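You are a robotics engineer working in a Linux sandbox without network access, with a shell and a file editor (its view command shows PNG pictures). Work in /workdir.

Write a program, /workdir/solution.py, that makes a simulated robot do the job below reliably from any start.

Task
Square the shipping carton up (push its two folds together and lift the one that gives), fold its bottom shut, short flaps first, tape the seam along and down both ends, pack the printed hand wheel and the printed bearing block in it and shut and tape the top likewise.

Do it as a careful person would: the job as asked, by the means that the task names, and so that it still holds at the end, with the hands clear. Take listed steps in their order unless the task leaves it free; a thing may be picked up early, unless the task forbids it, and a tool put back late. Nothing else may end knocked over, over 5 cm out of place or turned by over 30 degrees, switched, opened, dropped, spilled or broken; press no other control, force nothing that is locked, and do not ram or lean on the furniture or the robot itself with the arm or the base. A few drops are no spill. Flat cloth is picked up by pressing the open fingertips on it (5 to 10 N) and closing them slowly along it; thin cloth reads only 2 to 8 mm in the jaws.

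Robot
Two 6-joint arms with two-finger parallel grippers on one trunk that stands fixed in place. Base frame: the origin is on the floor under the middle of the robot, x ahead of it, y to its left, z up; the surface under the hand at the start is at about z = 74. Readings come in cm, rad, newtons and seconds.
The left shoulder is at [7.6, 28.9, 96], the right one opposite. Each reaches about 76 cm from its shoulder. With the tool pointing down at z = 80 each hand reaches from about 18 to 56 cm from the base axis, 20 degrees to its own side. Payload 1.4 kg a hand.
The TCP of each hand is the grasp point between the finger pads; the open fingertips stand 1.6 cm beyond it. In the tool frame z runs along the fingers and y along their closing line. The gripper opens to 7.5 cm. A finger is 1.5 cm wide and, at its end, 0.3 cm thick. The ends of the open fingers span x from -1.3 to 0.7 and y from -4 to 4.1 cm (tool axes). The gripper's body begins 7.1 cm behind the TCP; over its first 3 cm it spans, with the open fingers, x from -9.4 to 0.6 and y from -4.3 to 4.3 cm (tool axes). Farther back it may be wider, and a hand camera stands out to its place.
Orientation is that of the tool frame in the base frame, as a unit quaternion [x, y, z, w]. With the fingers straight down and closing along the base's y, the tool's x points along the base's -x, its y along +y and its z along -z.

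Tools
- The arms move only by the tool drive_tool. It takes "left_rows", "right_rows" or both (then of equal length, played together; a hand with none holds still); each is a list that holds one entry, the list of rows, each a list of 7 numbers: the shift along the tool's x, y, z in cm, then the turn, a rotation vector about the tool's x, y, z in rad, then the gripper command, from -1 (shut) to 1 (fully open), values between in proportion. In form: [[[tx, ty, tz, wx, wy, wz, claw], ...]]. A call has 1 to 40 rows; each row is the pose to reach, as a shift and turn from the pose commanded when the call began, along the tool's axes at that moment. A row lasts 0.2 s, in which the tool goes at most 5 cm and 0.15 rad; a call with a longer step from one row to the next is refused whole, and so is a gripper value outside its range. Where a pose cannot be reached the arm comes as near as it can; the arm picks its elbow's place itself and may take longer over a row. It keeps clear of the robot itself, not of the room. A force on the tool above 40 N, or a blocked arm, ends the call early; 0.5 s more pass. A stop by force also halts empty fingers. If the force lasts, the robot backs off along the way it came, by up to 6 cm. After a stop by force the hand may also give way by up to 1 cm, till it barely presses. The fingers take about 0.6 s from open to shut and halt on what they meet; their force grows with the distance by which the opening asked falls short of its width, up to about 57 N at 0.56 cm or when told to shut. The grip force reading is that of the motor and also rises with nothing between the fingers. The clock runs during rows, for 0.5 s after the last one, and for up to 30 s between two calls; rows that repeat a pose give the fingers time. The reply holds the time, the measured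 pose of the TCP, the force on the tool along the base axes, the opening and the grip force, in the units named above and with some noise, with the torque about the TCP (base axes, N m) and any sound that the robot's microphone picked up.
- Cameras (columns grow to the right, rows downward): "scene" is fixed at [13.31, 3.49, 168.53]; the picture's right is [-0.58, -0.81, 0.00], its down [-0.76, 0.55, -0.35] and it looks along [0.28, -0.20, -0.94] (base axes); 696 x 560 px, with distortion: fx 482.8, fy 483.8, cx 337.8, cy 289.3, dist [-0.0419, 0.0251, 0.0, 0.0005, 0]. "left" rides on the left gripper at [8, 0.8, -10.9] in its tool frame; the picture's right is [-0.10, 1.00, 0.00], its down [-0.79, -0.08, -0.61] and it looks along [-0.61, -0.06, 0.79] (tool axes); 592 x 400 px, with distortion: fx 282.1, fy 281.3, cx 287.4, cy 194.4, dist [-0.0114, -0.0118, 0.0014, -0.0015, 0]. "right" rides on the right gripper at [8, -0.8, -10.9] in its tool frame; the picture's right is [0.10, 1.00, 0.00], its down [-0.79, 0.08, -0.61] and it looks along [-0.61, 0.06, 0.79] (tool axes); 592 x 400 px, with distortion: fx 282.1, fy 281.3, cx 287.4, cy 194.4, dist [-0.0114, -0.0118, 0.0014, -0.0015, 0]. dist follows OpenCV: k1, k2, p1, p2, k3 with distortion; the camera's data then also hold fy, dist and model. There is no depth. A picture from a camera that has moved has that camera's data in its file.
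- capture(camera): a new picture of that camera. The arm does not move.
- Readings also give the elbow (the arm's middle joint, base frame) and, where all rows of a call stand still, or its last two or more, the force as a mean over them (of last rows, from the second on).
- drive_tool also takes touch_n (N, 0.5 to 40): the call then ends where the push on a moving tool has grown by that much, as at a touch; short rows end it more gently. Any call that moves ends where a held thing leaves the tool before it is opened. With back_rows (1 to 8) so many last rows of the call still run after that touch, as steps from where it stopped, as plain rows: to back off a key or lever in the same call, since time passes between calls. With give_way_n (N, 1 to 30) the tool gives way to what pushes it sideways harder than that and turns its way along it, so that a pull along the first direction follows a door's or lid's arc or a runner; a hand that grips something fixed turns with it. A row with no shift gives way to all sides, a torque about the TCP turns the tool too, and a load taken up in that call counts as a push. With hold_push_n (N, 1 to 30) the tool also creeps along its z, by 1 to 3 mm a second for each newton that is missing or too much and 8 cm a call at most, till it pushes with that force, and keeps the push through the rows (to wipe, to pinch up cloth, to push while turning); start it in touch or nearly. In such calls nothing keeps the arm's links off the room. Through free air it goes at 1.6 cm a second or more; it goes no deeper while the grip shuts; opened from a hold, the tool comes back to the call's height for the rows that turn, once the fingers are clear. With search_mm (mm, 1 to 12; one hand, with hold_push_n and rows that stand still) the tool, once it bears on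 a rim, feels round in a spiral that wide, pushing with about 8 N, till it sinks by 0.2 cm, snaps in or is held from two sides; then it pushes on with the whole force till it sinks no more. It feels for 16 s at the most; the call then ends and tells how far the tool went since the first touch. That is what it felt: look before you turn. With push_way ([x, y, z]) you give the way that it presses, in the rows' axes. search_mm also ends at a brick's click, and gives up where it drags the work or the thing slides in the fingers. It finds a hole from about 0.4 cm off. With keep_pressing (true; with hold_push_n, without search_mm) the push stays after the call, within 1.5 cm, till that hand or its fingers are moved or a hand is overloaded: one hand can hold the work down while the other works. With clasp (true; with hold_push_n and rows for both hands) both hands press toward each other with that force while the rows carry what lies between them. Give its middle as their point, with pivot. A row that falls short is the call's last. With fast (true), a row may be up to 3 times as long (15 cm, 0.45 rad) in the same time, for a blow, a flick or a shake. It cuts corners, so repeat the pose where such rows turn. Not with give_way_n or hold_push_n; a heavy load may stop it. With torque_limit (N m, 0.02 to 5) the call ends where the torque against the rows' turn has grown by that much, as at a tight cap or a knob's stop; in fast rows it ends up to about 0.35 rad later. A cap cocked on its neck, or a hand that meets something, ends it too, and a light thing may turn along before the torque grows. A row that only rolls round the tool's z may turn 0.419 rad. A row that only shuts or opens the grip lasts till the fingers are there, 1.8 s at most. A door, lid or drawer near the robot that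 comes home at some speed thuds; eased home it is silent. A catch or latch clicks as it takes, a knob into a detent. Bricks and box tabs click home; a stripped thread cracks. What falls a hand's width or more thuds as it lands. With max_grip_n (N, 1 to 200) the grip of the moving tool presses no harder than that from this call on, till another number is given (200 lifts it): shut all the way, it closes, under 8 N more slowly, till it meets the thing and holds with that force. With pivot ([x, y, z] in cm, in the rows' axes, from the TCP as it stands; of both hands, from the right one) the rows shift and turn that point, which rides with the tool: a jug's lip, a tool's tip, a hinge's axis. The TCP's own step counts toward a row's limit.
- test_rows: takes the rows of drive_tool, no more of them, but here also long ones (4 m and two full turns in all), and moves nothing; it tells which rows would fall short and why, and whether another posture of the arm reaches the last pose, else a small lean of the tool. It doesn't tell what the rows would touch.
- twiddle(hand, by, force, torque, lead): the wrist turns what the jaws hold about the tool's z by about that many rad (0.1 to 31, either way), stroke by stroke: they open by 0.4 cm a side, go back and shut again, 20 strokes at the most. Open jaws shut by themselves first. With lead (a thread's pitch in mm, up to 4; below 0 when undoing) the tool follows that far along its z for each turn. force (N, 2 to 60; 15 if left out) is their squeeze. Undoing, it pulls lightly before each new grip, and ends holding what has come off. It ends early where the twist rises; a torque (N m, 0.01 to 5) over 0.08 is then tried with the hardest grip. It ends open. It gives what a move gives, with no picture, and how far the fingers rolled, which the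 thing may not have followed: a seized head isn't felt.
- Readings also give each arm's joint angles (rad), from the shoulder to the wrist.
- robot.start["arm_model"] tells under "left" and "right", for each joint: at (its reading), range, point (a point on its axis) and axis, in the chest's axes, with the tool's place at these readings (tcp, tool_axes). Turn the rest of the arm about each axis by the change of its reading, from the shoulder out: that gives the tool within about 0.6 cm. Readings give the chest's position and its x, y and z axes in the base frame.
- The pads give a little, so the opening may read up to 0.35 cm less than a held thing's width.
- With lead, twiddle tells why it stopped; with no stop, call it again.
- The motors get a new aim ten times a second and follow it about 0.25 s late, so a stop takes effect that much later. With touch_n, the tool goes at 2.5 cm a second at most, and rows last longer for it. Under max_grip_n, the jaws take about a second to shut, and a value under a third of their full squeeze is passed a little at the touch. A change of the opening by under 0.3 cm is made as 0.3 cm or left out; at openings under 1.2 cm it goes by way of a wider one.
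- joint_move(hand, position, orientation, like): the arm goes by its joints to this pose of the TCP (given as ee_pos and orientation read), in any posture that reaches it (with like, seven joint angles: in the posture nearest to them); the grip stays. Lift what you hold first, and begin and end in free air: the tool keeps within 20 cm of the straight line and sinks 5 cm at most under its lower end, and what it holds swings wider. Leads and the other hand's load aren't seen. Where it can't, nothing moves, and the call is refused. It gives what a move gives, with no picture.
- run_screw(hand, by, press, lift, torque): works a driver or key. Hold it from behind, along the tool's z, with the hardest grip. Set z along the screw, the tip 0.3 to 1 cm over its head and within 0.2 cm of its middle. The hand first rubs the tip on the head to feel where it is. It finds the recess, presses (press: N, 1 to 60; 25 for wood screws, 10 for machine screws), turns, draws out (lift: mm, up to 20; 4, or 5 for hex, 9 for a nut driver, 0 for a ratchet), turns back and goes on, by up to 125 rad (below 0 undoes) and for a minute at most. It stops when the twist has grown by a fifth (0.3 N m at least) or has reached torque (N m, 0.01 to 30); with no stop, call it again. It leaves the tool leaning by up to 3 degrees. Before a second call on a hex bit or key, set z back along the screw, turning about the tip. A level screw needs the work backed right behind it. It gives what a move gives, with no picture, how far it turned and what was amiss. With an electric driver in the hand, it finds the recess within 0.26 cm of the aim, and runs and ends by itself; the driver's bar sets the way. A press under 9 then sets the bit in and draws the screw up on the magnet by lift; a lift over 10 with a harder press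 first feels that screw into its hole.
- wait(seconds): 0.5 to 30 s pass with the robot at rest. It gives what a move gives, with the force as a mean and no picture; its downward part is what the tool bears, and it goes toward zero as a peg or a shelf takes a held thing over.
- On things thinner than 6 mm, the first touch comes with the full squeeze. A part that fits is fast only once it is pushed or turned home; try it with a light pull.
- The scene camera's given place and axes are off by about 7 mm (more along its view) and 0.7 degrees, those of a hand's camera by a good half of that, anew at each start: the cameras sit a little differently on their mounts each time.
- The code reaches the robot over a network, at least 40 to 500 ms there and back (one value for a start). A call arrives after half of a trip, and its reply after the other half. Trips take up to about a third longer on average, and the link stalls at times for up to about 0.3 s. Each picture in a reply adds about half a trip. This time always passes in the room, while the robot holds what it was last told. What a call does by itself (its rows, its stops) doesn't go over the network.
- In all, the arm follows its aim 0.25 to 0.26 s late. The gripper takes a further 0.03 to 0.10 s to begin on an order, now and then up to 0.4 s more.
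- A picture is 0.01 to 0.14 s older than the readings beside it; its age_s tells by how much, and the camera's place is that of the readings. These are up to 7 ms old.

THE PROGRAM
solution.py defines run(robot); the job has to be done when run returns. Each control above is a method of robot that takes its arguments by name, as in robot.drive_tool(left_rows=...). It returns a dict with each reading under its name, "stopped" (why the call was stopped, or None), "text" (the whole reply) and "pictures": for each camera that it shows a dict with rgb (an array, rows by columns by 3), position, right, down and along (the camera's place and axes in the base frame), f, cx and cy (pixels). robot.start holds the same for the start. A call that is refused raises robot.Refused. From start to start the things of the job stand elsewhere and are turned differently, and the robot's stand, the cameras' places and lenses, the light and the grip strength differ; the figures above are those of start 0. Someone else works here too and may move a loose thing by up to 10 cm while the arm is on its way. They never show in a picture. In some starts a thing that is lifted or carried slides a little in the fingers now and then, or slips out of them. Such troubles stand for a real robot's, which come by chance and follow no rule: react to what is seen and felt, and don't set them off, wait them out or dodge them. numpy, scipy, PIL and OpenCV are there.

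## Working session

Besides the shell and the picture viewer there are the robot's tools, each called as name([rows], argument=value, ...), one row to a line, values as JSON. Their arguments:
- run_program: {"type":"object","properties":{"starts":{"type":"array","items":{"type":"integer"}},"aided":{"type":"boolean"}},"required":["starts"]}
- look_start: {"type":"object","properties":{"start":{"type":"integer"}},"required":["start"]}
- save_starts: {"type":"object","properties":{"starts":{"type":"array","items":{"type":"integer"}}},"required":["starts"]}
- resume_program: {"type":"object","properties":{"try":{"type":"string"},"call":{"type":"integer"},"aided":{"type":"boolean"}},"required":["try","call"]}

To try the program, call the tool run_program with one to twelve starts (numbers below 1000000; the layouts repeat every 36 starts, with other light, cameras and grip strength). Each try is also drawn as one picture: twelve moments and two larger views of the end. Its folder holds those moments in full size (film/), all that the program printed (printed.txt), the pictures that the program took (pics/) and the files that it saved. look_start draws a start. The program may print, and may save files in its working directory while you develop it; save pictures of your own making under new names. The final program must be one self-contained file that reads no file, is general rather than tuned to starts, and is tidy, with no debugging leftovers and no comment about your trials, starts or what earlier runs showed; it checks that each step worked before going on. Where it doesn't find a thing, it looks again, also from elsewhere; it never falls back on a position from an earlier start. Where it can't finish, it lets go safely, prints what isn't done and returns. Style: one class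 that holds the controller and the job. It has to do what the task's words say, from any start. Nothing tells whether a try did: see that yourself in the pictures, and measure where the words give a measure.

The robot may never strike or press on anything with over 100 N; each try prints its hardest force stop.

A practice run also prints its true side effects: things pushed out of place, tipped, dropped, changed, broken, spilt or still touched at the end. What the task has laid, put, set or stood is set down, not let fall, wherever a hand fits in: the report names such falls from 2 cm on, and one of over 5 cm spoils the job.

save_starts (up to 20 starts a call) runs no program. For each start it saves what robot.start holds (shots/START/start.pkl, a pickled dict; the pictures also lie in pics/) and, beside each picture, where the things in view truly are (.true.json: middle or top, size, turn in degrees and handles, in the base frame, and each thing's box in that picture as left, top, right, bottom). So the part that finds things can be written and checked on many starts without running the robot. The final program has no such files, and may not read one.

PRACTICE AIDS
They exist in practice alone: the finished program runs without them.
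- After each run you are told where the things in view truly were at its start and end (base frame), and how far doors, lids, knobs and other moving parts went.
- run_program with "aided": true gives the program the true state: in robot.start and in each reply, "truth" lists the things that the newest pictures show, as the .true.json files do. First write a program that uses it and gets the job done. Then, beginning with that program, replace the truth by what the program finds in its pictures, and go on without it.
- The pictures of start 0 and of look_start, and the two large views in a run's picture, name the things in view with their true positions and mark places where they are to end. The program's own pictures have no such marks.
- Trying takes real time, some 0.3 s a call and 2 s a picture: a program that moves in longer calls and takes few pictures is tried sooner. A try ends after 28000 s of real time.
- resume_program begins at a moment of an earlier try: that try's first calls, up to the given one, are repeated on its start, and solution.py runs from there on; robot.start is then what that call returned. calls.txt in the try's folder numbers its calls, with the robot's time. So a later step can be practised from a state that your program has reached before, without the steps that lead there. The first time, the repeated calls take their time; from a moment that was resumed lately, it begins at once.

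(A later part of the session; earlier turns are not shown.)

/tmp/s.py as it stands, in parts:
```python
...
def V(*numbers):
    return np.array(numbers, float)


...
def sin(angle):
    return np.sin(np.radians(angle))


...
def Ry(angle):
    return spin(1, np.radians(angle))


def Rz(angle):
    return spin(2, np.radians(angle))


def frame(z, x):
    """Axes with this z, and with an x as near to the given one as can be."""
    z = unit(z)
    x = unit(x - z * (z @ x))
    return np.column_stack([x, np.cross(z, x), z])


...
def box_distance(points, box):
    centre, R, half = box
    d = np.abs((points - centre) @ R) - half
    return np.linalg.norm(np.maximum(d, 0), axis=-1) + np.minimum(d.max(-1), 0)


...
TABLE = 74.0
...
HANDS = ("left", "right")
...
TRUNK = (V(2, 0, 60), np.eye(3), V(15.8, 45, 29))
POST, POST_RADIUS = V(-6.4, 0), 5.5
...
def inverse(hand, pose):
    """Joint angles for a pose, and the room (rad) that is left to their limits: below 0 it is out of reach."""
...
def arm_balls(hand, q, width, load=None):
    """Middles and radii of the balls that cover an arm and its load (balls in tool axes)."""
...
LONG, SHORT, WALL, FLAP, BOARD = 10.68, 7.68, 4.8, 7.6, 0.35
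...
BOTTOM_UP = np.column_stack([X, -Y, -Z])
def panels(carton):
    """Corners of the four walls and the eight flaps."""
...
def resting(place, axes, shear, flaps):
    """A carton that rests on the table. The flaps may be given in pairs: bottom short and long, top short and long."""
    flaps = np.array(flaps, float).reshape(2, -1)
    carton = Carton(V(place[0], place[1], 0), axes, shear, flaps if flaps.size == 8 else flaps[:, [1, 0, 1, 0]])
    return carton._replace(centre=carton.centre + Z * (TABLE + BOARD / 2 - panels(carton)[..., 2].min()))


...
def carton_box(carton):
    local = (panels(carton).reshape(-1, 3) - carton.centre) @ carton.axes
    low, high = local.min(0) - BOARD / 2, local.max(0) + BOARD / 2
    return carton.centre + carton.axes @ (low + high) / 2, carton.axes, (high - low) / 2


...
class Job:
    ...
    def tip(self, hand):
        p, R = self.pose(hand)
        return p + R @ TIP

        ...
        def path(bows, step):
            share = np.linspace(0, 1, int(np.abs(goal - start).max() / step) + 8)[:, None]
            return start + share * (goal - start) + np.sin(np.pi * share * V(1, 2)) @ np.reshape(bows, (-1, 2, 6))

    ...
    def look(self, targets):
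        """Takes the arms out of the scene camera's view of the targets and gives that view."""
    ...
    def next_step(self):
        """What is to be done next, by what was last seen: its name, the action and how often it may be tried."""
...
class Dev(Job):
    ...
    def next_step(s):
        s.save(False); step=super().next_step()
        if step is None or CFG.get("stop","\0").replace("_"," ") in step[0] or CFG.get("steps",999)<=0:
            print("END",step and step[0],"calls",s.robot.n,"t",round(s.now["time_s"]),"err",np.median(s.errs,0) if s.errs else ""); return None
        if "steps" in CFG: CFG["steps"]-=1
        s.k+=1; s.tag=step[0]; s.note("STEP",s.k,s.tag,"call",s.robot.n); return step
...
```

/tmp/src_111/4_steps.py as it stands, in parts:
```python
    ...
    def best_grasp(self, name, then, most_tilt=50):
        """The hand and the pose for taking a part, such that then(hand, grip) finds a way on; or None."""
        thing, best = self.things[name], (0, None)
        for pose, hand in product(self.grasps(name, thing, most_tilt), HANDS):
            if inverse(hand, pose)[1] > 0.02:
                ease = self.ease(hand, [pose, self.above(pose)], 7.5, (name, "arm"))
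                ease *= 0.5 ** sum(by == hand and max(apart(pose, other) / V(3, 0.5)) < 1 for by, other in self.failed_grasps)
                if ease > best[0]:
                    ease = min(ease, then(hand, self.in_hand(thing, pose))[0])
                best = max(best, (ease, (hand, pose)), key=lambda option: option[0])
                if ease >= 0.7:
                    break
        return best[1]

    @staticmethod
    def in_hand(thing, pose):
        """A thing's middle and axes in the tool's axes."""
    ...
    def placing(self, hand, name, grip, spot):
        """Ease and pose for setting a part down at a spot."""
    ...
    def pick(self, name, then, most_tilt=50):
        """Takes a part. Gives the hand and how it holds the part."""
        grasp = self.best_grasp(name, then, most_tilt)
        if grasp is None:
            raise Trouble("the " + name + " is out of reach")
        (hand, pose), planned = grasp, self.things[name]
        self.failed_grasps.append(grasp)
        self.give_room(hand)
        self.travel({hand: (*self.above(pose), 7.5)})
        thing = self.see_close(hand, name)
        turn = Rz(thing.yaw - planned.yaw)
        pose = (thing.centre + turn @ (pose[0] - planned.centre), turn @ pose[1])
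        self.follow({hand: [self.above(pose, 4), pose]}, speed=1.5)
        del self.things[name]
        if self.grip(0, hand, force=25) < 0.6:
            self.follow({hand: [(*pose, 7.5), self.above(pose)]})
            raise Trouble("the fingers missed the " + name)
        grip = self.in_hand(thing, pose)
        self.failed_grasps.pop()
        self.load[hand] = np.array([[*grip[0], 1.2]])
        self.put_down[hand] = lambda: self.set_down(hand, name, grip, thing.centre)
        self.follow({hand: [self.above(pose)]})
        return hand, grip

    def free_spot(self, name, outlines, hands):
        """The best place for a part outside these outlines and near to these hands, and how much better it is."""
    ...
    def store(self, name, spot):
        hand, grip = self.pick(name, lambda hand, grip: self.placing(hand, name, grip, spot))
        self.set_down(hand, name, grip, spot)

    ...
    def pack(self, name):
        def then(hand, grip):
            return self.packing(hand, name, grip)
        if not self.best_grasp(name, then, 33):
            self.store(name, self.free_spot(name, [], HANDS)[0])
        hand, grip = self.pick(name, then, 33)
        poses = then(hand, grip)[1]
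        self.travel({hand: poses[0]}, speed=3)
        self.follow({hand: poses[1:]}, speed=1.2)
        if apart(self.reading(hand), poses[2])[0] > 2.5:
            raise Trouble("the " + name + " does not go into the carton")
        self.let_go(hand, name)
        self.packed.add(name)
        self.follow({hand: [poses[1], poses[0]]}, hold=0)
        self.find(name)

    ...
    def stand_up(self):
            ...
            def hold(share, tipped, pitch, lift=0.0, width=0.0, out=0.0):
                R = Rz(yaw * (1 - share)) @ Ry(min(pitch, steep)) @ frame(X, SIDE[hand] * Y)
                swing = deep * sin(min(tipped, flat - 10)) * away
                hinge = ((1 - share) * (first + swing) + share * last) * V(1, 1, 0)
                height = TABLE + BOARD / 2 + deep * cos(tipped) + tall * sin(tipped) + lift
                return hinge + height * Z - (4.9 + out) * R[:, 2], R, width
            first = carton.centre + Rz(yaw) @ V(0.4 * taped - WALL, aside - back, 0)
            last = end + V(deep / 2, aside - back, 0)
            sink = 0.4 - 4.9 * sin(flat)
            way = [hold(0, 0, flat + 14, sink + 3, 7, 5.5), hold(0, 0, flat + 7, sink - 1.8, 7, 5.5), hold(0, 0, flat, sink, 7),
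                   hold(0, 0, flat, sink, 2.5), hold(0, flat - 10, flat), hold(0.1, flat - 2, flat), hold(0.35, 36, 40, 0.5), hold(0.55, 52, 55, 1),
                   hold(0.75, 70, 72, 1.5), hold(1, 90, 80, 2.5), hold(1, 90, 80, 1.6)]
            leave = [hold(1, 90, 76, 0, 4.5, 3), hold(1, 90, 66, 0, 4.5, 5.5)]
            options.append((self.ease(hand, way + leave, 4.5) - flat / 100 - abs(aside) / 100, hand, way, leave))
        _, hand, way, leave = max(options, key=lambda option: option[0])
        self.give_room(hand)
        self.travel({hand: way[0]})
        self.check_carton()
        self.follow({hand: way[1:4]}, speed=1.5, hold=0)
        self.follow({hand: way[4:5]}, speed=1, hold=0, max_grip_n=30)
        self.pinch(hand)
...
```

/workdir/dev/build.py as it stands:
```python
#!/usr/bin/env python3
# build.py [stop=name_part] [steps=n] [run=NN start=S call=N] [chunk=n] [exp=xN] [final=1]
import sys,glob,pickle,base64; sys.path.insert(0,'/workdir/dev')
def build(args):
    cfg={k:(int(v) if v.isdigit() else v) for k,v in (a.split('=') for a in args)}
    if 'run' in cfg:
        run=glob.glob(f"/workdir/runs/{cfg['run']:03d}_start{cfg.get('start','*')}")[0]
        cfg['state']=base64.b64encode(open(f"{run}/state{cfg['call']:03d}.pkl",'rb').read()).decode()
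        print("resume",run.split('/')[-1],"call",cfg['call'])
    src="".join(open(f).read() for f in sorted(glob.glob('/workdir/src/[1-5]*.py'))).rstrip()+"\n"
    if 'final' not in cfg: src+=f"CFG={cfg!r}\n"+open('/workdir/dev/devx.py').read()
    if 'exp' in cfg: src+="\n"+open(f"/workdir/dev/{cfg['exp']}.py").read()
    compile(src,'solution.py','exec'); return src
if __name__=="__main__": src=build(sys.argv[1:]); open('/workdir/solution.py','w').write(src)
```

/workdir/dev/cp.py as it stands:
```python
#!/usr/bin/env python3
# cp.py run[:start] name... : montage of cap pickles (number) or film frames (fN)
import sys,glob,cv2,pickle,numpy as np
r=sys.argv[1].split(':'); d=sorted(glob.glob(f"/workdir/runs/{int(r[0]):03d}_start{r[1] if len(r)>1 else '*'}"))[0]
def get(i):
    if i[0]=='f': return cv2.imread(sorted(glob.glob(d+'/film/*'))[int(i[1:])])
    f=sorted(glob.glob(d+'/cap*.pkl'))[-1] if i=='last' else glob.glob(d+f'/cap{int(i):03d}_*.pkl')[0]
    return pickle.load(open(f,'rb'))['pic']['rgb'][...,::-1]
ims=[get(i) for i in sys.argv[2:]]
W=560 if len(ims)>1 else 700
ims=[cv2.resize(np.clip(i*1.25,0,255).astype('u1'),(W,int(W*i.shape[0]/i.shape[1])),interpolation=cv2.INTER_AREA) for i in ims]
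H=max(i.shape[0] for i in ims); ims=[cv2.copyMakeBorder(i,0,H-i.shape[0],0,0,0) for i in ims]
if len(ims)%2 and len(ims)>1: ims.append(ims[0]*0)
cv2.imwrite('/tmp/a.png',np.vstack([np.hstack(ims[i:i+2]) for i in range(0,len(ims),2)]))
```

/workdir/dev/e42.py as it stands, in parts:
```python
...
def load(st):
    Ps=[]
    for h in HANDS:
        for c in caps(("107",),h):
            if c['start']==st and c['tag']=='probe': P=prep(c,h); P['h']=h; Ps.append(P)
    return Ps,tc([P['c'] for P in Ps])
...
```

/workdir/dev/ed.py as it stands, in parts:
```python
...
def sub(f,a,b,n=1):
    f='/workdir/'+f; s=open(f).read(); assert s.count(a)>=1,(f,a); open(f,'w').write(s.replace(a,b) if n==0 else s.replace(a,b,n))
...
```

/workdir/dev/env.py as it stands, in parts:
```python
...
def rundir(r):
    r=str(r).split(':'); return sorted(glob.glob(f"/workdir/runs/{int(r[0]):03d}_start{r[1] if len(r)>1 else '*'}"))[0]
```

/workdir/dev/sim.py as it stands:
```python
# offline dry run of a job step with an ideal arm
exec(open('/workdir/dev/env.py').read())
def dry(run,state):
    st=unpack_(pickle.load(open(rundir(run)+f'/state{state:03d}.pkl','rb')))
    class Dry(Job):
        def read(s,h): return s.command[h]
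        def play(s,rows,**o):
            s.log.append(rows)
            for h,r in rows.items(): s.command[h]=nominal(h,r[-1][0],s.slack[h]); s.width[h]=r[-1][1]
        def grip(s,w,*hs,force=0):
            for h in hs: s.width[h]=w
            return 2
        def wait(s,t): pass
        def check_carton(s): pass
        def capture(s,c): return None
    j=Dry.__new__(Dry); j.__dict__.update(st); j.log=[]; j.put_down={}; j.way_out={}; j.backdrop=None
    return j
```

```bash
cd /workdir && cat dev/env.py | head -40; ls runs | tail -20; ls runs/$(ls runs | tail -1) | head -40
```

```text
import sys,glob,pickle; sys.path.insert(0,'/workdir/dev')
from build import build
exec(compile(build([]),'/tmp/s.py','exec')); open('/tmp/s.py','w').write(build([]))
def rundir(r):
    r=str(r).split(':'); return sorted(glob.glob(f"/workdir/runs/{int(r[0]):03d}_start{r[1] if len(r)>1 else '*'}"))[0]
109_start126
109_start127
110_start113
110_start116
110_start118
110_start124
110_start126
110_start127
111_start124
111_start129
111_start130
111_start131
111_start132
111_start133
111_start134
111_start135
111_start136
111_start137
111_start138
111_start139
calls.txt
cap002_scene.pkl
cap005_left.pkl
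cap008_left.pkl
cap011_left.pkl
cap015_right.pkl
cap018_right.pkl
cap021_right.pkl
cap022_scene.pkl
cap024_scene.pkl
cap025_scene.pkl
cap027_left.pkl
cap033_scene.pkl
cap035_scene.pkl
cap037_left.pkl
cap046_scene.pkl
cap050_scene.pkl
cap052_scene.pkl
cap088_scene.pkl
cap091_scene.pkl
cap100_scene.pkl
cap102_scene.pkl
cap113_scene.pkl
cap115_scene.pkl
cap120_scene.pkl
cap123_scene.pkl
cap130_scene.pkl
cap132_scene.pkl
cap149_scene.pkl
cap151_right.pkl
cap158_scene.pkl
cap161_right.pkl
cap166_scene.pkl
cap244_scene.pkl
cap246_scene.pkl
cap252_scene.pkl
cap255_scene.pkl
cap263_scene.pkl
cap266_left.pkl
cap275_scene.pkl
```

```bash
cd /workdir && cat dev/devx.py; cat dev/build.py; cat dev/lg.py
```

```text
import pickle, base64, time, traceback
from scipy.optimize import least_squares
np.set_printoptions(precision=1, suppress=True, linewidth=200)
NAMES={"block":"printed bearing block","wheel":"printed hand wheel","gun":"red tape gun"}
class Spy:
    def __init__(s,robot,job): s.r=robot; s.start=robot.start if not CFG.get('state') else {**robot.start,'pictures':{'scene':{'position':(0,0,0)}}}; s.Refused=robot.Refused; s.n=CFG.get("call",0); s.job=job
    def __getattr__(s,k):
        f=getattr(s.r,k)
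        def g(**a):
            r=f(**a); s.n+=1; s.job.spy(k,a,r); return r
        return g
def things_of(r):
    t=r.get("truth"); t=t["things"] if isinstance(t,dict) else t
    return {x["name"]:x for x in t or []}
LAST=[2.0]
def true_carton(T,guess):
    obs=[]
    for k,w in enumerate(("front","left","back","right")):
        n="shipping carton"+("" if w=="front" else f" {w} wall")
        if n in T: obs.append((k,0,V(*T[n]["centre"])))
        for e,end in ((-1,"bottom"),(1,"top")):
            n=f"shipping carton {w} {end} flap"
            if n in T: obs.append((k,e,V(*T[n]["pivot"])))
    if len(obs)<5:
        if "shipping carton" not in T or "shipping carton inside" not in T: return None
        f=V(*T["shipping carton"]["centre"]); v=V(*T["shipping carton inside"]["top"])-f; a=-heading(T["shipping carton"]["yaw"])
        if abs(v@a)>1.5: return None
        R=Rot.align_vectors([a,unit(v)],[X,unit(V(0,7.6,-4.2))],weights=[1,5])[0].as_matrix(); sh=LAST[0]
        return Carton(f+SHORT*R@V(-cos(sh),sin(sh),0),R,sh,np.full((2,4),np.nan))
    ang={w:T.get(f"shipping carton {w} wall",{}).get("now") for w in ("left","right","back")}
    sh=[a if w!="back" else 180-a for w,a in ang.items() if a is not None]
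    def res(x,R0):
        R=Rot.from_rotvec(x[3:6]).as_matrix()@R0; d=V(-cos(x[6]),sin(x[6]),0)
        W=[-SHORT*d,LONG*X,SHORT*d,-LONG*X]
        return np.r_[np.concatenate([x[:3]+R@(W[k]+e*(4.8-.4*(k%2))*Z)-p for k,e,p in obs]),[(x[6]-s)*.3 for s in sh]]
    m=np.mean([o[2] for o in obs],0)
    fits=[(least_squares(res,np.r_[m,0,0,0,sh[0] if sh else 90],args=(R0,)),R0) for R0 in ([guess.axes,guess.axes@Rz(180)] if guess else [LYING,Rz(90)@LYING,Rz(-90)@LYING])]
    f,R0=min(fits,key=lambda f:f[0].cost); x=f.x
    fl=np.array([[T.get(f"shipping carton {w} {end} flap",{}).get("now",np.nan) for w in ("front","left","back","right")] for end in ("bottom","top")])
    LAST[0]=x[6]
    return Carton(x[:3],Rot.from_rotvec(x[3:6]).as_matrix()@R0,x[6],fl)
def show(c):
    k=np.argmax(abs(c.axes[2])); tilt=np.degrees(np.arccos(min(1,abs(c.axes[2,k]))))
    return f"c={c.centre} up={'+-'[int(c.axes[2,k]<0)]}{'abt'[k]} yaw={azimuth(c.axes[:,2 if k<2 else 0]):.0f} tilt={tilt:.0f} sh={c.shear:.0f} fl="+"|".join(" ".join("-" if np.isnan(v) else f"{v:.0f}" for v in r) for r in np.reshape(c.flaps,(2,-1)))
def pack_(v):
    return ("C",tuple(v)) if isinstance(v,Carton) else ("T",tuple(v)) if isinstance(v,Thing) else {k:pack_(x) for k,x in v.items()} if isinstance(v,dict) else v
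def unpack_(v):
    if isinstance(v,tuple) and len(v)==2 and isinstance(v[0],str): return (Carton if v[0]=="C" else Thing)(*v[1])
    return {k:unpack_(x) for k,x in v.items()} if isinstance(v,dict) else v
_sg=sighting
def sighting(view,carton):
    c=_sg(view,carton); open("log.txt","a").write(f"  # SIGHT {c.centre-carton.centre} {np.degrees(Rot.from_matrix(c.axes@carton.axes.T).as_rotvec())} mis{misfit(view,c):.2f}\n"); return c
class Dev(Job):
    def __init__(s,robot):
        s.T={}; s.flaps=np.zeros((2,4)); s.tag=""; s.k=-1; s.loose=False; s.errs=[]
        super().__init__(Spy(robot,s)); s.T=things_of(robot.start)
        if CFG.get("state"): s.__dict__.update(unpack_(pickle.loads(base64.b64decode(CFG["state"])))); LAST[0]=s.carton.shear if s.carton else 2; s.tries=Counter(s.tries); s.overhead=unit(s.eye-MIDDLE)[2]>0.35
    def spy(s,k,a,r):
        if "truth" in r: s.T=things_of(r)
        line=f"[{s.robot.n}] {k[:5]} t={r.get('time_s')}"
        if k=="drive_tool":
            for h in HANDS:
                if h+"_rows" in a: line+=f" {h[0]}{len(a[h+'_rows'][0])} {V(*r[h+'_ee_pos'])} F{V(*r[h+'_wrist_force'])} w{r[h+'_width']}"
        line+=" "+" ".join(l for l in r["text"].split("\n") if "heard" in l)+(" STOP "+r["stopped"][:120] if r.get("stopped") else "")
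        if k=="joint_move": line+=" JOINT "+str(V(*r[a["hand"]+"_ee_pos"]))+str(V(*a["position"]))
        if "reach" in r["text"]: line+="\n  # TEXT "+" ".join(l for l in r["text"].split("\n") if "reach" in l)[:400]
        c=true_carton(s.T,s.carton) if s.carton else None
        if c: line+="\n        "+show(c); s.flaps=np.where(np.isnan(c.flaps),s.flaps,c.flaps)
        open("log.txt","a").write(line+"\n")
    def play(s,rows,**o):
        c=CFG.get("chunk")
        if not c or "travel" in [t.name for t in traceback.extract_stack()[-3:]]: return super().play(rows,**o)
        for i in range(0,max(map(len,rows.values())),c): super().play({h:r[i:i+c] for h,r in rows.items()},**o)
    def note(s,*a):
        open("log.txt","a").write("  # "+" ".join(map(str,a))+"\n")
    def capture(s,camera):
        v=super().capture(camera)
        pickle.dump(dict(pic=s.now["pictures"][camera],truth=s.T,true=(lambda c:c and tuple(c))(true_carton(s.T,s.carton)),flaps=s.flaps,tag=s.tag,k=s.k,q={h:s.joints(h) for h in HANDS},read={h:s.read(h) for h in HANDS},aim=dict(s.command),slack=dict(s.slack),width={h:s.now[h+"_width"] for h in HANDS},load=s.load,carton=s.carton and tuple(s.carton),things={n:tuple(t) for n,t in s.things.items()},lens=s.lens_error,taped=s.taped),open(f"cap{s.robot.n:03d}_{camera}.pkl","wb"))
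        return v
    def true_thing(s,name):
        t=s.T.get(NAMES[name]); return t and Thing(V(*t["centre"]),t["yaw"])
    def see_carton(s):
        want=s.carton; v=super().see_carton(); c=true_carton(s.T,s.carton); x=""
        if c: x=f"ERR {(s.carton.centre-c.centre)[:2]} {np.degrees(apart(c,s.carton)[1]):.0f} sh{wrap(s.carton.shear-c.shear):.0f}"; s.errs.append((s.carton.centre-c.centre)[:2])
        for n,t in s.things.items():
            u=s.true_thing(n)
            if u and np.linalg.norm((u.centre-t.centre)[:2])>1: x+=f" {n}{(t.centre-u.centre)[:2]}"
        s.note("SEEN",show(s.carton),f"mis{misfit(v,s.carton):.2f}",x); return v
    def see_close(s,hand,name):
        t=super().see_close(hand,name); u=s.true_thing(name); s.note("CLOSE",name,t.centre,round(t.yaw),u and (t.centre-u.centre)); return t
    def roll(s,place,pitch,force=(0,0,0),*a,**k):
        d=super().roll(place,pitch,force,*a,**k); g=s.T.get(NAMES["gun"]); c=true_carton(s.T,s.carton); x=""
        if g and c:
            G=s.pose("right")[1]@GUN_HOLD.T; az=s.long_axis()+wrap(azimuth(c.axes[:,0])-s.long_axis(),180)
            x=(V(*g["centre"])+G@ROLLER-c.centre-4.98*Z)@Rz(az)
            x[1]+=14.15*cos(pitch)*sin(wrap(g["yaw"]-azimuth(G[:,0]),180))*(pitch<80)
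        s.note("ROLL",place,round(pitch),V(*force),"read",s.roller()+s.offset,"true~",x,"off",s.offset,"RIP"*d,"SNAP" if "snap" in s.heard else "")
        return d
    def twist(s):
        f=s.follow
        def g(*a,**k): f(*a,**k); s.note("TIPS",round(s.tip("left")[1]-s.tip("right")[1],1))
        s.follow=g
        try: super().twist()
        finally: del s.follow
    def feel(s,*a):
        super().feel(*a); s.note("FEEL",s.offset)
    def plan_stands(s):
        super().plan_stands(); s.note("PLAN edge",s.edge,"side",s.side,"leaflet",s.leaflet.centre,round(s.leaflet.yaw),"lens",s.lens_error[2:],"slack",*np.degrees(list(s.slack.values())),"st",*[f"{p[0]:.0f},{p[1]:.0f},{y}" for p,y in s.stands.values()])
    def save(s,loose):
        s.loose=loose
        pickle.dump(pack_({k:v for k,v in s.__dict__.items() if k not in ("robot","now","T","put_down","follow","way_out","backdrop")}),open(f"state{s.robot.n:03d}.pkl","wb"))
    def next_step(s):
        s.save(False); step=super().next_step()
        if step is None or CFG.get("stop","\0").replace("_"," ") in step[0] or CFG.get("steps",999)<=0:
            print("END",step and step[0],"calls",s.robot.n,"t",round(s.now["time_s"]),"err",np.median(s.errs,0) if s.errs else ""); return None
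        if "steps" in CFG: CFG["steps"]-=1
        s.k+=1; s.tag=step[0]; s.note("STEP",s.k,s.tag,"call",s.robot.n); return step
    def let_loose(s):
        s.save(True); s.note("LOOSE"); super().let_loose()
    def attempt(s,*actions):
        def wrapped(a):
            def f():
                try: a()
                except (Trouble,s.robot.Refused) as e:
                    tb=traceback.extract_tb(e.__traceback__); m=f"T{s.k} {s.tag[:22]} @{s.robot.n}: {str(e)[:75]} "+">".join(t.name for t in tb[1:-1] if t.name not in("play","follow","<lambda>"))
                    print(m); s.note(m); raise
            return f
        return super().attempt(*map(wrapped,actions))
def run(robot):
    job=globals()[CFG.get("cls","Dev")](robot)
    if job.loose:
        for h in HANDS:
            if job.load[h] is not None: job.put_down[h]=lambda: None
        any(job.attempt(job.let_loose,job.see_carton,job.find_missing) for _ in range(3))
    job.run()
#!/usr/bin/env python3
# build.py [stop=name_part] [steps=n] [run=NN start=S call=N] [chunk=n] [exp=xN] [final=1]
import sys,glob,pickle,base64; sys.path.insert(0,'/workdir/dev')
def build(args):
    cfg={k:(int(v) if v.isdigit() else v) for k,v in (a.split('=') for a in args)}
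    if 'run' in cfg:
        run=glob.glob(f"/workdir/runs/{cfg['run']:03d}_start{cfg.get('start','*')}")[0]
        cfg['state']=base64.b64encode(open(f"{run}/state{cfg['call']:03d}.pkl",'rb').read()).decode()
        print("resume",run.split('/')[-1],"call",cfg['call'])
    src="".join(open(f).read() for f in sorted(glob.glob('/workdir/src/[1-5]*.py'))).rstrip()+"\n"
    if 'final' not in cfg: src+=f"CFG={cfg!r}\n"+open('/workdir/dev/devx.py').read()
    if 'exp' in cfg: src+="\n"+open(f"/workdir/dev/{cfg['exp']}.py").read()
    compile(src,'solution.py','exec'); return src
if __name__=="__main__": src=build(sys.argv[1:]); open('/workdir/solution.py','w').write(src)
#!/usr/bin/env python3
# lg.py run [start] first last : compact log of steps
import sys,glob,re
a=sys.argv[1:]; r=a[0].split(':'); d=sorted(glob.glob(f"/workdir/runs/{int(r[0]):03d}_start{r[1] if len(r)>1 else '*'}"))[0]
lo,hi=(int(a[1]),int(a[2] if len(a)>2 and a[2].isdigit() else a[1])) if len(a)>1 and a[1].isdigit() else (0,99)
k=-1; last=None; out=[]
for l in open(d+'/log.txt'):
    l=re.sub(r'\s+',' ',l.strip()).replace('[ ','[').replace(' ]',']').replace('drive ','').replace('. ',' ').replace('.]',']')
    m=re.match(r'# STEP (\d+)',l)
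    if m: k=int(m[1])
    if not lo<=k<=hi: continue
    if l.startswith('c=['):
        if l!=last and 'n' not in a: out[-1]+='  | '+l[2:].replace('tilt=0 ','').replace('up=','').replace('fl=','').replace('yaw=','y')
        last=l
    elif 'captu' in l: out.append('cap')
    else: out.append(re.sub(r't=\S+ ','',l).replace(' w0.0',''))
for l in out:
    if l=='cap' or ('n' in a and l[0]!='#' and 'STOP' not in l) or ('r' in a and not (l[0]=='#' or 'STOP' in l)) or ('c' in a and l[0]=='#' and 'STEP' not in l): continue
    print(l[:230])
```

```bash
cd /workdir && cat > dev/e55.py <<'EOF'
# dry-run all steps of a run; report travels that start or pass close to the carton's panels
exec(open('/workdir/dev/sim.py').read())
import sys,os
def pdist(m,c):
    P=panels(c); o=P[:,0]; a=P[:,1]-o; b=P[:,3]-o
    d=m[...,None,:]-o
    s=np.clip((d*a).sum(-1)/(a*a).sum(-1),0,1); t=np.clip((d*b).sum(-1)/(b*b).sum(-1),0,1)
    return np.linalg.norm(d-s[...,None]*a-t[...,None]*b,axis=-1).min(-1)-BOARD/2
for run in sys.argv[1:]:
  for f in sorted(glob.glob(rundir(run)+'/state*.pkl')):
    n=int(f[-7:-4]); j=dry(run,n)
    if j.loose or not j.stands: continue
    step=j.next_step()
    if not step or step[0].startswith(('tape','open','put','lay','pack')): continue
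    route=j.route
    def hook(hand,start,goal,other,j=j,route=route):
        q=route(hand,start,goal,other); m,r=arm_balls(hand,q,j.width[hand],j.load[hand]); d=(pdist(m,j.carton)-r).min(-1)
        b=(box_distance(m,carton_box(j.carton))-r).min(-1)
        if d.min()<1.0 or b[0]<0.3: print(run,n,step[0][:28],phase,hand,'exact start %.1f min %.1f end %.1f'%(d[0],d.min(),d[-1]),'box start %.1f'%b[0],'at',d.argmin(),len(d))
        return q
    j.route=hook; j.tip=lambda h,j=j: Job.tip(j,h)
    try:
        phase='in'; step[1]()
        phase='out'; j.look(np.vstack([panels(j.carton),panels(j.seen)]).reshape(-1,3))
    except Trouble as e: print(run,n,step[0],'TROUBLE',e)
EOF
timeout 560 python3 dev/e55.py 111:132 111:133 111:139 111:129
```

```text
111:132 83 stand the carton up out right exact start 1.7 min 1.7 end 14.4 box start -0.9 at 3 34Traceback (most recent call last):
  File "/workdir/dev/e55.py", line 13, in <module>
    step=j.next_step()
  File "/tmp/s.py", line 1934, in next_step
    across = self.stands_at(place, 90, np.clip(self.tries[for_shorts] / 2, 1 if top else 2, 2))
                                               ~~~~~~~~~~^^^^^^^^^^^^
KeyError: 'turn the carton for its short bottom flaps'
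```

```bash
cd /workdir && sed -i 's/j.backdrop=None/j.backdrop=None; j.tries=Counter(j.tries)/' dev/sim.py && timeout 560 python3 dev/e55.py 111:132 111:133 111:139 111:129
```

```text
111:132 83 stand the carton up out right exact start 1.7 min 1.7 end 14.4 box start -0.9 at 3 34
111:132 116 fold the short bottom flaps out left exact start 4.9 min 4.3 end 13.4 box start -0.6 at 5 31
111:132 123 turn the carton for its long in right exact start 4.6 min 4.6 end 26.3 box start -0.7 at 0 47
111:132 133 fold the long bottom flaps in left exact start 11.9 min 0.3 end 0.3 box start 11.6 at 49 50
111:132 253 stand the carton on its bott out right exact start 1.7 min -0.8 end 8.0 box start -1.3 at 2 33
111:133 86 stand the carton up out right exact start 1.7 min 1.7 end 12.8 box start -0.9 at 0 33
111:133 119 fold the short bottom flaps out left exact start 4.9 min 4.9 end 16.1 box start -0.8 at 0 30
111:133 126 turn the carton for its long in right exact start 4.3 min 4.3 end 24.0 box start -0.7 at 0 48
111:133 258 stand the carton on its bott out right exact start 1.7 min 1.2 end 12.7 box start -1.3 at 5 31
111:133 305 fold the short top flaps out left exact start 4.9 min 3.8 end 5.4 box start -0.7 at 9 40
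111:133 322 turn the carton for its long in right exact start 3.9 min 3.9 end 33.0 box start -2.0 at 0 37
111:139 88 stand the carton up out right exact start 1.7 min 1.6 end 14.7 box start -0.9 at 3 32
111:139 113 fold the short bottom flaps out left exact start 5.0 min 5.0 end 12.6 box start -0.7 at 0 32
111:139 120 turn the carton for its long in right exact start 4.9 min 4.9 end 24.9 box start -0.8 at 0 44
111:139 252 stand the carton on its bott out right exact start 1.7 min 1.1 end 13.2 box start -1.3 at 5 31
111:139 298 fold the short top flaps out left exact start 5.0 min 5.0 end 9.1 box start -0.7 at 0 34
111:139 315 turn the carton for its long in right exact start 4.7 min 4.7 end 25.4 box start -1.3 at 0 41
111:129 93 stand the carton up out right exact start 1.7 min 1.7 end 14.6 box start -0.9 at 0 32
111:129 117 fold the short bottom flaps out left exact start 5.3 min 5.2 end 12.8 box start -0.8 at 2 31
111:129 124 fold the short bottom flaps in right exact start 5.2 min 5.2 end 5.9 box start -0.8 at 0 10
111:129 124 fold the short bottom flaps out left exact start 5.3 min 5.2 end 12.8 box start -0.8 at 2 31
111:129 131 turn the carton for its long in right exact start 5.0 min 5.0 end 24.4 box start -0.8 at 0 46
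111:129 264 stand the carton on its bott out right exact start 1.7 min 1.2 end 13.2 box start -1.3 at 5 31
111:129 310 fold the short top flaps out left exact start 5.2 min 5.2 end 11.7 box start -0.7 at 0 38
111:129 310 fold the short top flaps out right exact start 5.3 min 5.3 end 9.5 box start -0.7 at 0 40
```

```bash
cd /workdir && cat > dev/e56.py <<'EOF'
exec(open('/workdir/dev/sim.py').read())
for taped,ends in ((1,[(39.5,-5),(45,-5),(45,-15),(42,-10)]),(0,[(39,-5),(45,-5),(45,-12),(42,2)])):
  for end in ends:
    end=V(*end,0)
    deep,tall=(2*LONG,2*WALL-0.4) if taped else (2*SHORT*sin(55),FLAP+2*WALL)
    c=resting(end,np.eye(3) if taped else Rz(90)@BOTTOM_UP,90 if taped else 55,(90,90,0,0) if taped else (0,0,0,0))
    out=[]
    for pitch,lift,w,o in ((66,0,4.5,5.5),(60,1.5,2,7),(56,2,2,8),(50,2,2,9),(60,2.5,2,7.5),(64,2,2,7)):
        R=Ry(pitch)@frame(X,-Y); p=end+V(deep/2,0,TABLE+BOARD/2+tall+lift)-(4.9+o)*R[:,2]
        q,reach=inverse('right',(p,R)); m,r=arm_balls('right',q,w)
        out.append(f"{reach:5.2f}/{(box_distance(m,carton_box(c))-r).min():4.1f}")
    print(taped,end,*out)
EOF
python3 dev/e56.py
```

```text
1 [39.5 -5.   0. ]  0.63/-1.3  0.72/ 1.5  0.79/ 2.3  0.93/ 2.2  0.66/ 2.9  0.58/ 2.4
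1 [45. -5.  0.]  0.36/-1.3  0.58/ 1.5  0.75/ 2.3  0.93/ 2.2  0.53/ 2.9  0.36/ 2.4
1 [ 45. -15.   0.]  0.73/-1.3  0.84/ 1.5  0.93/ 2.3  0.95/ 2.2  0.79/ 2.9  0.68/ 2.4
1 [ 42. -10.   0.]  0.70/-1.3  0.79/ 1.5  0.87/ 2.3  1.03/ 2.2  0.74/ 2.9  0.65/ 2.4
0 [39. -5.  0.]  0.37/-0.9  0.42/ 1.9  0.46/ 2.7  0.58/ 2.6  0.35/ 3.3  0.28/ 2.8
0 [45. -5.  0.]  0.27/-0.9  0.38/ 1.9  0.46/ 2.7  0.62/ 2.6  0.31/ 3.3  0.19/ 2.8
0 [ 45. -12.   0.]  0.44/-0.9  0.52/ 1.9  0.59/ 2.7  0.74/ 2.6  0.46/ 3.3  0.36/ 2.8
0 [42.  2.  0.] -0.07/-0.9  0.13/ 1.9  0.24/ 2.7  0.44/ 2.6  0.05/ 3.3 -0.11/ 2.4
```

```bash
cd /workdir && python3 - <<'EOF'
import sys; sys.path.insert(0,'dev')
from ed import *
sub('src/4_steps.py',"leave = [hold(1, 90, 76, 0, 4.5, 3), hold(1, 90, 66, 0, 4.5, 5.5)]","leave = [hold(1, 90, 76, 0, 4.5, 3), hold(1, 90, 66, 0, 4.5, 5.5), hold(1, 90, 59, 2.3, 2.5, 7.7)]")
EOF
grep -n -B6 -A8 "held back" runs/111_start124/log.txt | cut -c1-420 | grep -v "^.*c=\[" | head -30; echo; grep -n -B6 -A6 "blocked" runs/111_start134/log.txt | cut -c1-420 | grep -v "^.*c=\[" | head -20; grep PLAN runs/111_start124/log.txt runs/111_start134/log.txt
```

```text
614-[263] captu t=None 
616-  # CLOSE block [27.5  7.3 75.7] -48 [-0.   0.3  0. ]
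617-[264] drive t=737.8 r6 [26.9  7.2 80.5] F[-0.8 -0.7  1.2] w7.5 
618-  # TEXT right hand out of reach, approached as far as the arm can: row 3 (row 3: the arm would meet the robot's body; short by 1.3 cm and 0.0 rad)
620:  # T12 pack the block @264: the right arm was held back pack>pick
621-  # LOOSE
622-[265] wait t=739.5 
624-[266] drive t=740.4 r1 [26.9  7.2 80.5] F[-0.9 -1.7  1.1] w7.5 
626-[267] drive t=743.4 r11 [26.9  7.3 92.2] F[ 0.  -0.4 -1. ] w7.5 
628-[268] drive t=748.7 r20 [ 47.9 -30.   86.2] F[-2.8 -0.3 -1.2] w7.5 

602-  # STEP 12 pack the block call 257
603-[258] drive t=780.6 r21 [27.4  6.2 82.4] F[-0.9 -3.7  0.8] w7.47 
605-[259] captu t=None 
607-  # CLOSE block [29.2  5.2 75.7] -47 [-0.2  0.3  0. ]
608:[260] drive t=782.4 r6 [27.4  6.2 82.3] F[-0.3  0.6 -0.2] w7.47  STOP stopped in row 1 (right hand): the arm was blocked (arm near the robot's body); the commanded pose is now the measured o
610:  # T12 pack the block @260: stopped in row 1 (right hand): the arm was blocked (arm near the robot's bo pack>pick
611-  # LOOSE
612-[261] wait t=784.3 
614-[262] drive t=785.4 r1 [27.4  6.2 82.3] F[ 0.7  0.5 -0.1] w7.47 
616-[263] drive t=787.9 r8 [27.2  6.5 90.2] F[-0.8 -0.3 -0.6] w7.47 
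runs/111_start124/log.txt:  # PLAN edge 24.25 side 10.25 leaflet [ 65.3 -38.   74. ] -6 lens [ 6.  -6.4] slack [ 0.   0.4  0.  -1.  -0.8  5.6] [ 0.   0.3  0.2  0.2  1.4 -0.1] st 42,-7,-25 45,-1,-13
runs/111_start134/log.txt:  # PLAN edge 23.75 side 10.5 leaflet [ 67.8 -30.3  74. ] -2 lens [ 8.8 -0.3] slack [ 0.2  0.2 -0.2 -1.4  0.5  0.7] [ 0.   0.3  0.1  1.4  1.  -1.9] st 42,-7,-25 45,-1,-13
```

```bash
cd /workdir && cat > dev/e57.py <<'EOF'
exec(open('/workdir/dev/sim.py').read())
for run,n in (('111:124',264),('111:134',260)):
    j=dry(run,n); q=inverse('right',j.command['right'])[0]; m,r=arm_balls('right',q,7.5)
    print(run,q.round(2),j.command['right'][0],j.command['right'][1][:,2].round(2))
    d=box_distance(m,TRUNK)-r
    for k in np.argsort(d)[:7]: print('  ',k,m[k].round(1),r[k],d[k].round(1))
    print('  post',(np.linalg.norm(m[:,:2]-POST,axis=1)-POST_RADIUS-r).min())
EOF
python3 dev/e57.py; grep -h "robot's body" runs/*/log.txt | cut -c1-150 | wc -l;  grep -l "robot's body" runs/*/log.txt
```

```text
111:124 [ 1.1  0.8  1.4  0.9  1.5 -1.2] [26.9  7.2 80.5] [-0.  0. -1.]
   30 [19.   8.6 86.6] 1.8 -0.6
   19 [20.2 10.9 88. ] 2.3 0.1
   29 [21.1  6.3 85. ] 1.8 1.5
   14 [21.5 13.  89.8] 2.0 1.8
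   17 [22.1  8.6 88.2] 2.2 2.1
   28 [22.6  4.7 85.6] 1.8 3.0
   27 [22.8  5.  83.2] 1.7 3.3
  post 12.76830924515474
111:134 [ 1.2  0.8  1.3  1.1  1.8 -1.1] [27.4  6.2 82.3] [ 0.2 -0.1 -1. ]
   30 [18.6  8.8 86.4] 1.8 -1.0
   19 [19.7 11.2 87.6] 2.3 -0.4
   14 [20.7 13.7 89.2] 2.0 0.9
   29 [20.9  6.2 85.7] 1.8 1.3
   17 [21.3  9.  88.5] 2.2 1.3
   13 [22.9 11.  91.3] 3.2 2.4
   28 [22.1  4.7 86.8] 1.8 2.5
  post 11.272287623280636
19
runs/067_start27/log.txt
runs/090_start110/log.txt
runs/100_start105/log.txt
runs/100_start110/log.txt
runs/110_start124/log.txt
runs/111_start124/log.txt
runs/111_start134/log.txt
```

```bash
cd /workdir && python3 dev/cp.py 111:134 263 2>&1 | tail -2; ls runs/111_start134 | grep cap2 | head -20; ls runs/111_start134/film | head -20
```

```text
                                                             ~~~~~~~~~~~~~~~~~~~~~~~~~~~~~~~~~~~~~~^^^
IndexError: list index out of range
cap238_scene.pkl
cap240_scene.pkl
cap246_scene.pkl
cap249_scene.pkl
cap257_scene.pkl
cap259_right.pkl
cap265_scene.pkl
cap267_right.pkl
cap275_scene.pkl
cap277_scene.pkl
cap279_right.pkl
cap288_scene.pkl
cap290_scene.pkl
cap292_scene.pkl
cap299_scene.pkl
00_0s.png
01_71s.png
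02_119s.png
03_244s.png
04_438s.png
05_667s.png
06_739s.png
07_863s.png
08_971s.png
09_1079s.png
10_1167s.png
11_1278s.png
```

```bash
cd /workdir && python3 - <<'EOF'
import sys; sys.path.insert(0,'dev')
from ed import *
f='src/4_steps.py'
sub(f,'''        """The hand and the pose for taking a part, such that then(hand, grip) finds a way on; or None."""
        thing, best = self.things[name], (0, None)''','''        """Ease, and the hand and pose (or None) for taking a part, such that then(hand, grip) finds a way on."""
        thing, best = self.things[name], (0, None)''')
sub(f,"        return best[1]\n\n    @staticmethod\n    def in_hand","        return best\n\n    @staticmethod\n    def in_hand")
sub(f,"grasp = self.best_grasp(name, then, most_tilt)\n","grasp = self.best_grasp(name, then, most_tilt)[1]\n")
sub(f,'''        if not self.best_grasp(name, then, 33):
            self.store(name, self.free_spot(name, [], HANDS)[0])
''','''        direct, spot = self.best_grasp(name, then, 33)[0], self.free_spot(name, [], HANDS)[0]
        if direct < min(0.5, self.best_grasp(name, lambda hand, grip: self.placing(hand, name, grip, spot))[0]):
            self.store(name, spot)
''')
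EOF
grep -n "STEP\|# T[0-9]" runs/111_start124/log.txt | cut -c1-170 | tail -22
```

```text
343:  # STEP 9 tape the bottom call 156
569:  # STEP 10 turn the carton over call 242
587:  # STEP 11 stand the carton on its bottom call 250
611:  # STEP 12 pack the block call 261
620:  # T12 pack the block @264: the right arm was held back pack>pick
635:  # STEP 13 pack the block call 270
664:  # STEP 14 pack the wheel call 283
716:  # STEP 15 turn the carton for its short top flaps call 307
736:  # STEP 16 fold the short top flaps call 316
755:  # T16 fold the short top fla @325: stopped in row 3 (right hand): the force on the tool passed its limit at 45 fold
770:  # STEP 17 spread the long top flaps call 331
782:  # STEP 18 fold the short top flaps call 336
818:  # STEP 19 turn the carton for its long top flaps call 353
840:  # STEP 20 fold the long top flaps call 363
890:  # STEP 21 turn the carton for its short top flaps call 387
912:  # STEP 22 fold the short top flaps call 397
936:  # STEP 23 turn the carton for its long top flaps call 408
958:  # STEP 24 fold the long top flaps call 418
984:  # STEP 25 tape the top call 430
993:  # T25 tape the top @435: stopped in row 1 (right hand): the force on the tool passed its limit at 40 tape>take_gun>grip
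1003:  # STEP 26 tape the top call 442
1219:  # STEP 27 put the tape gun back call 526
```

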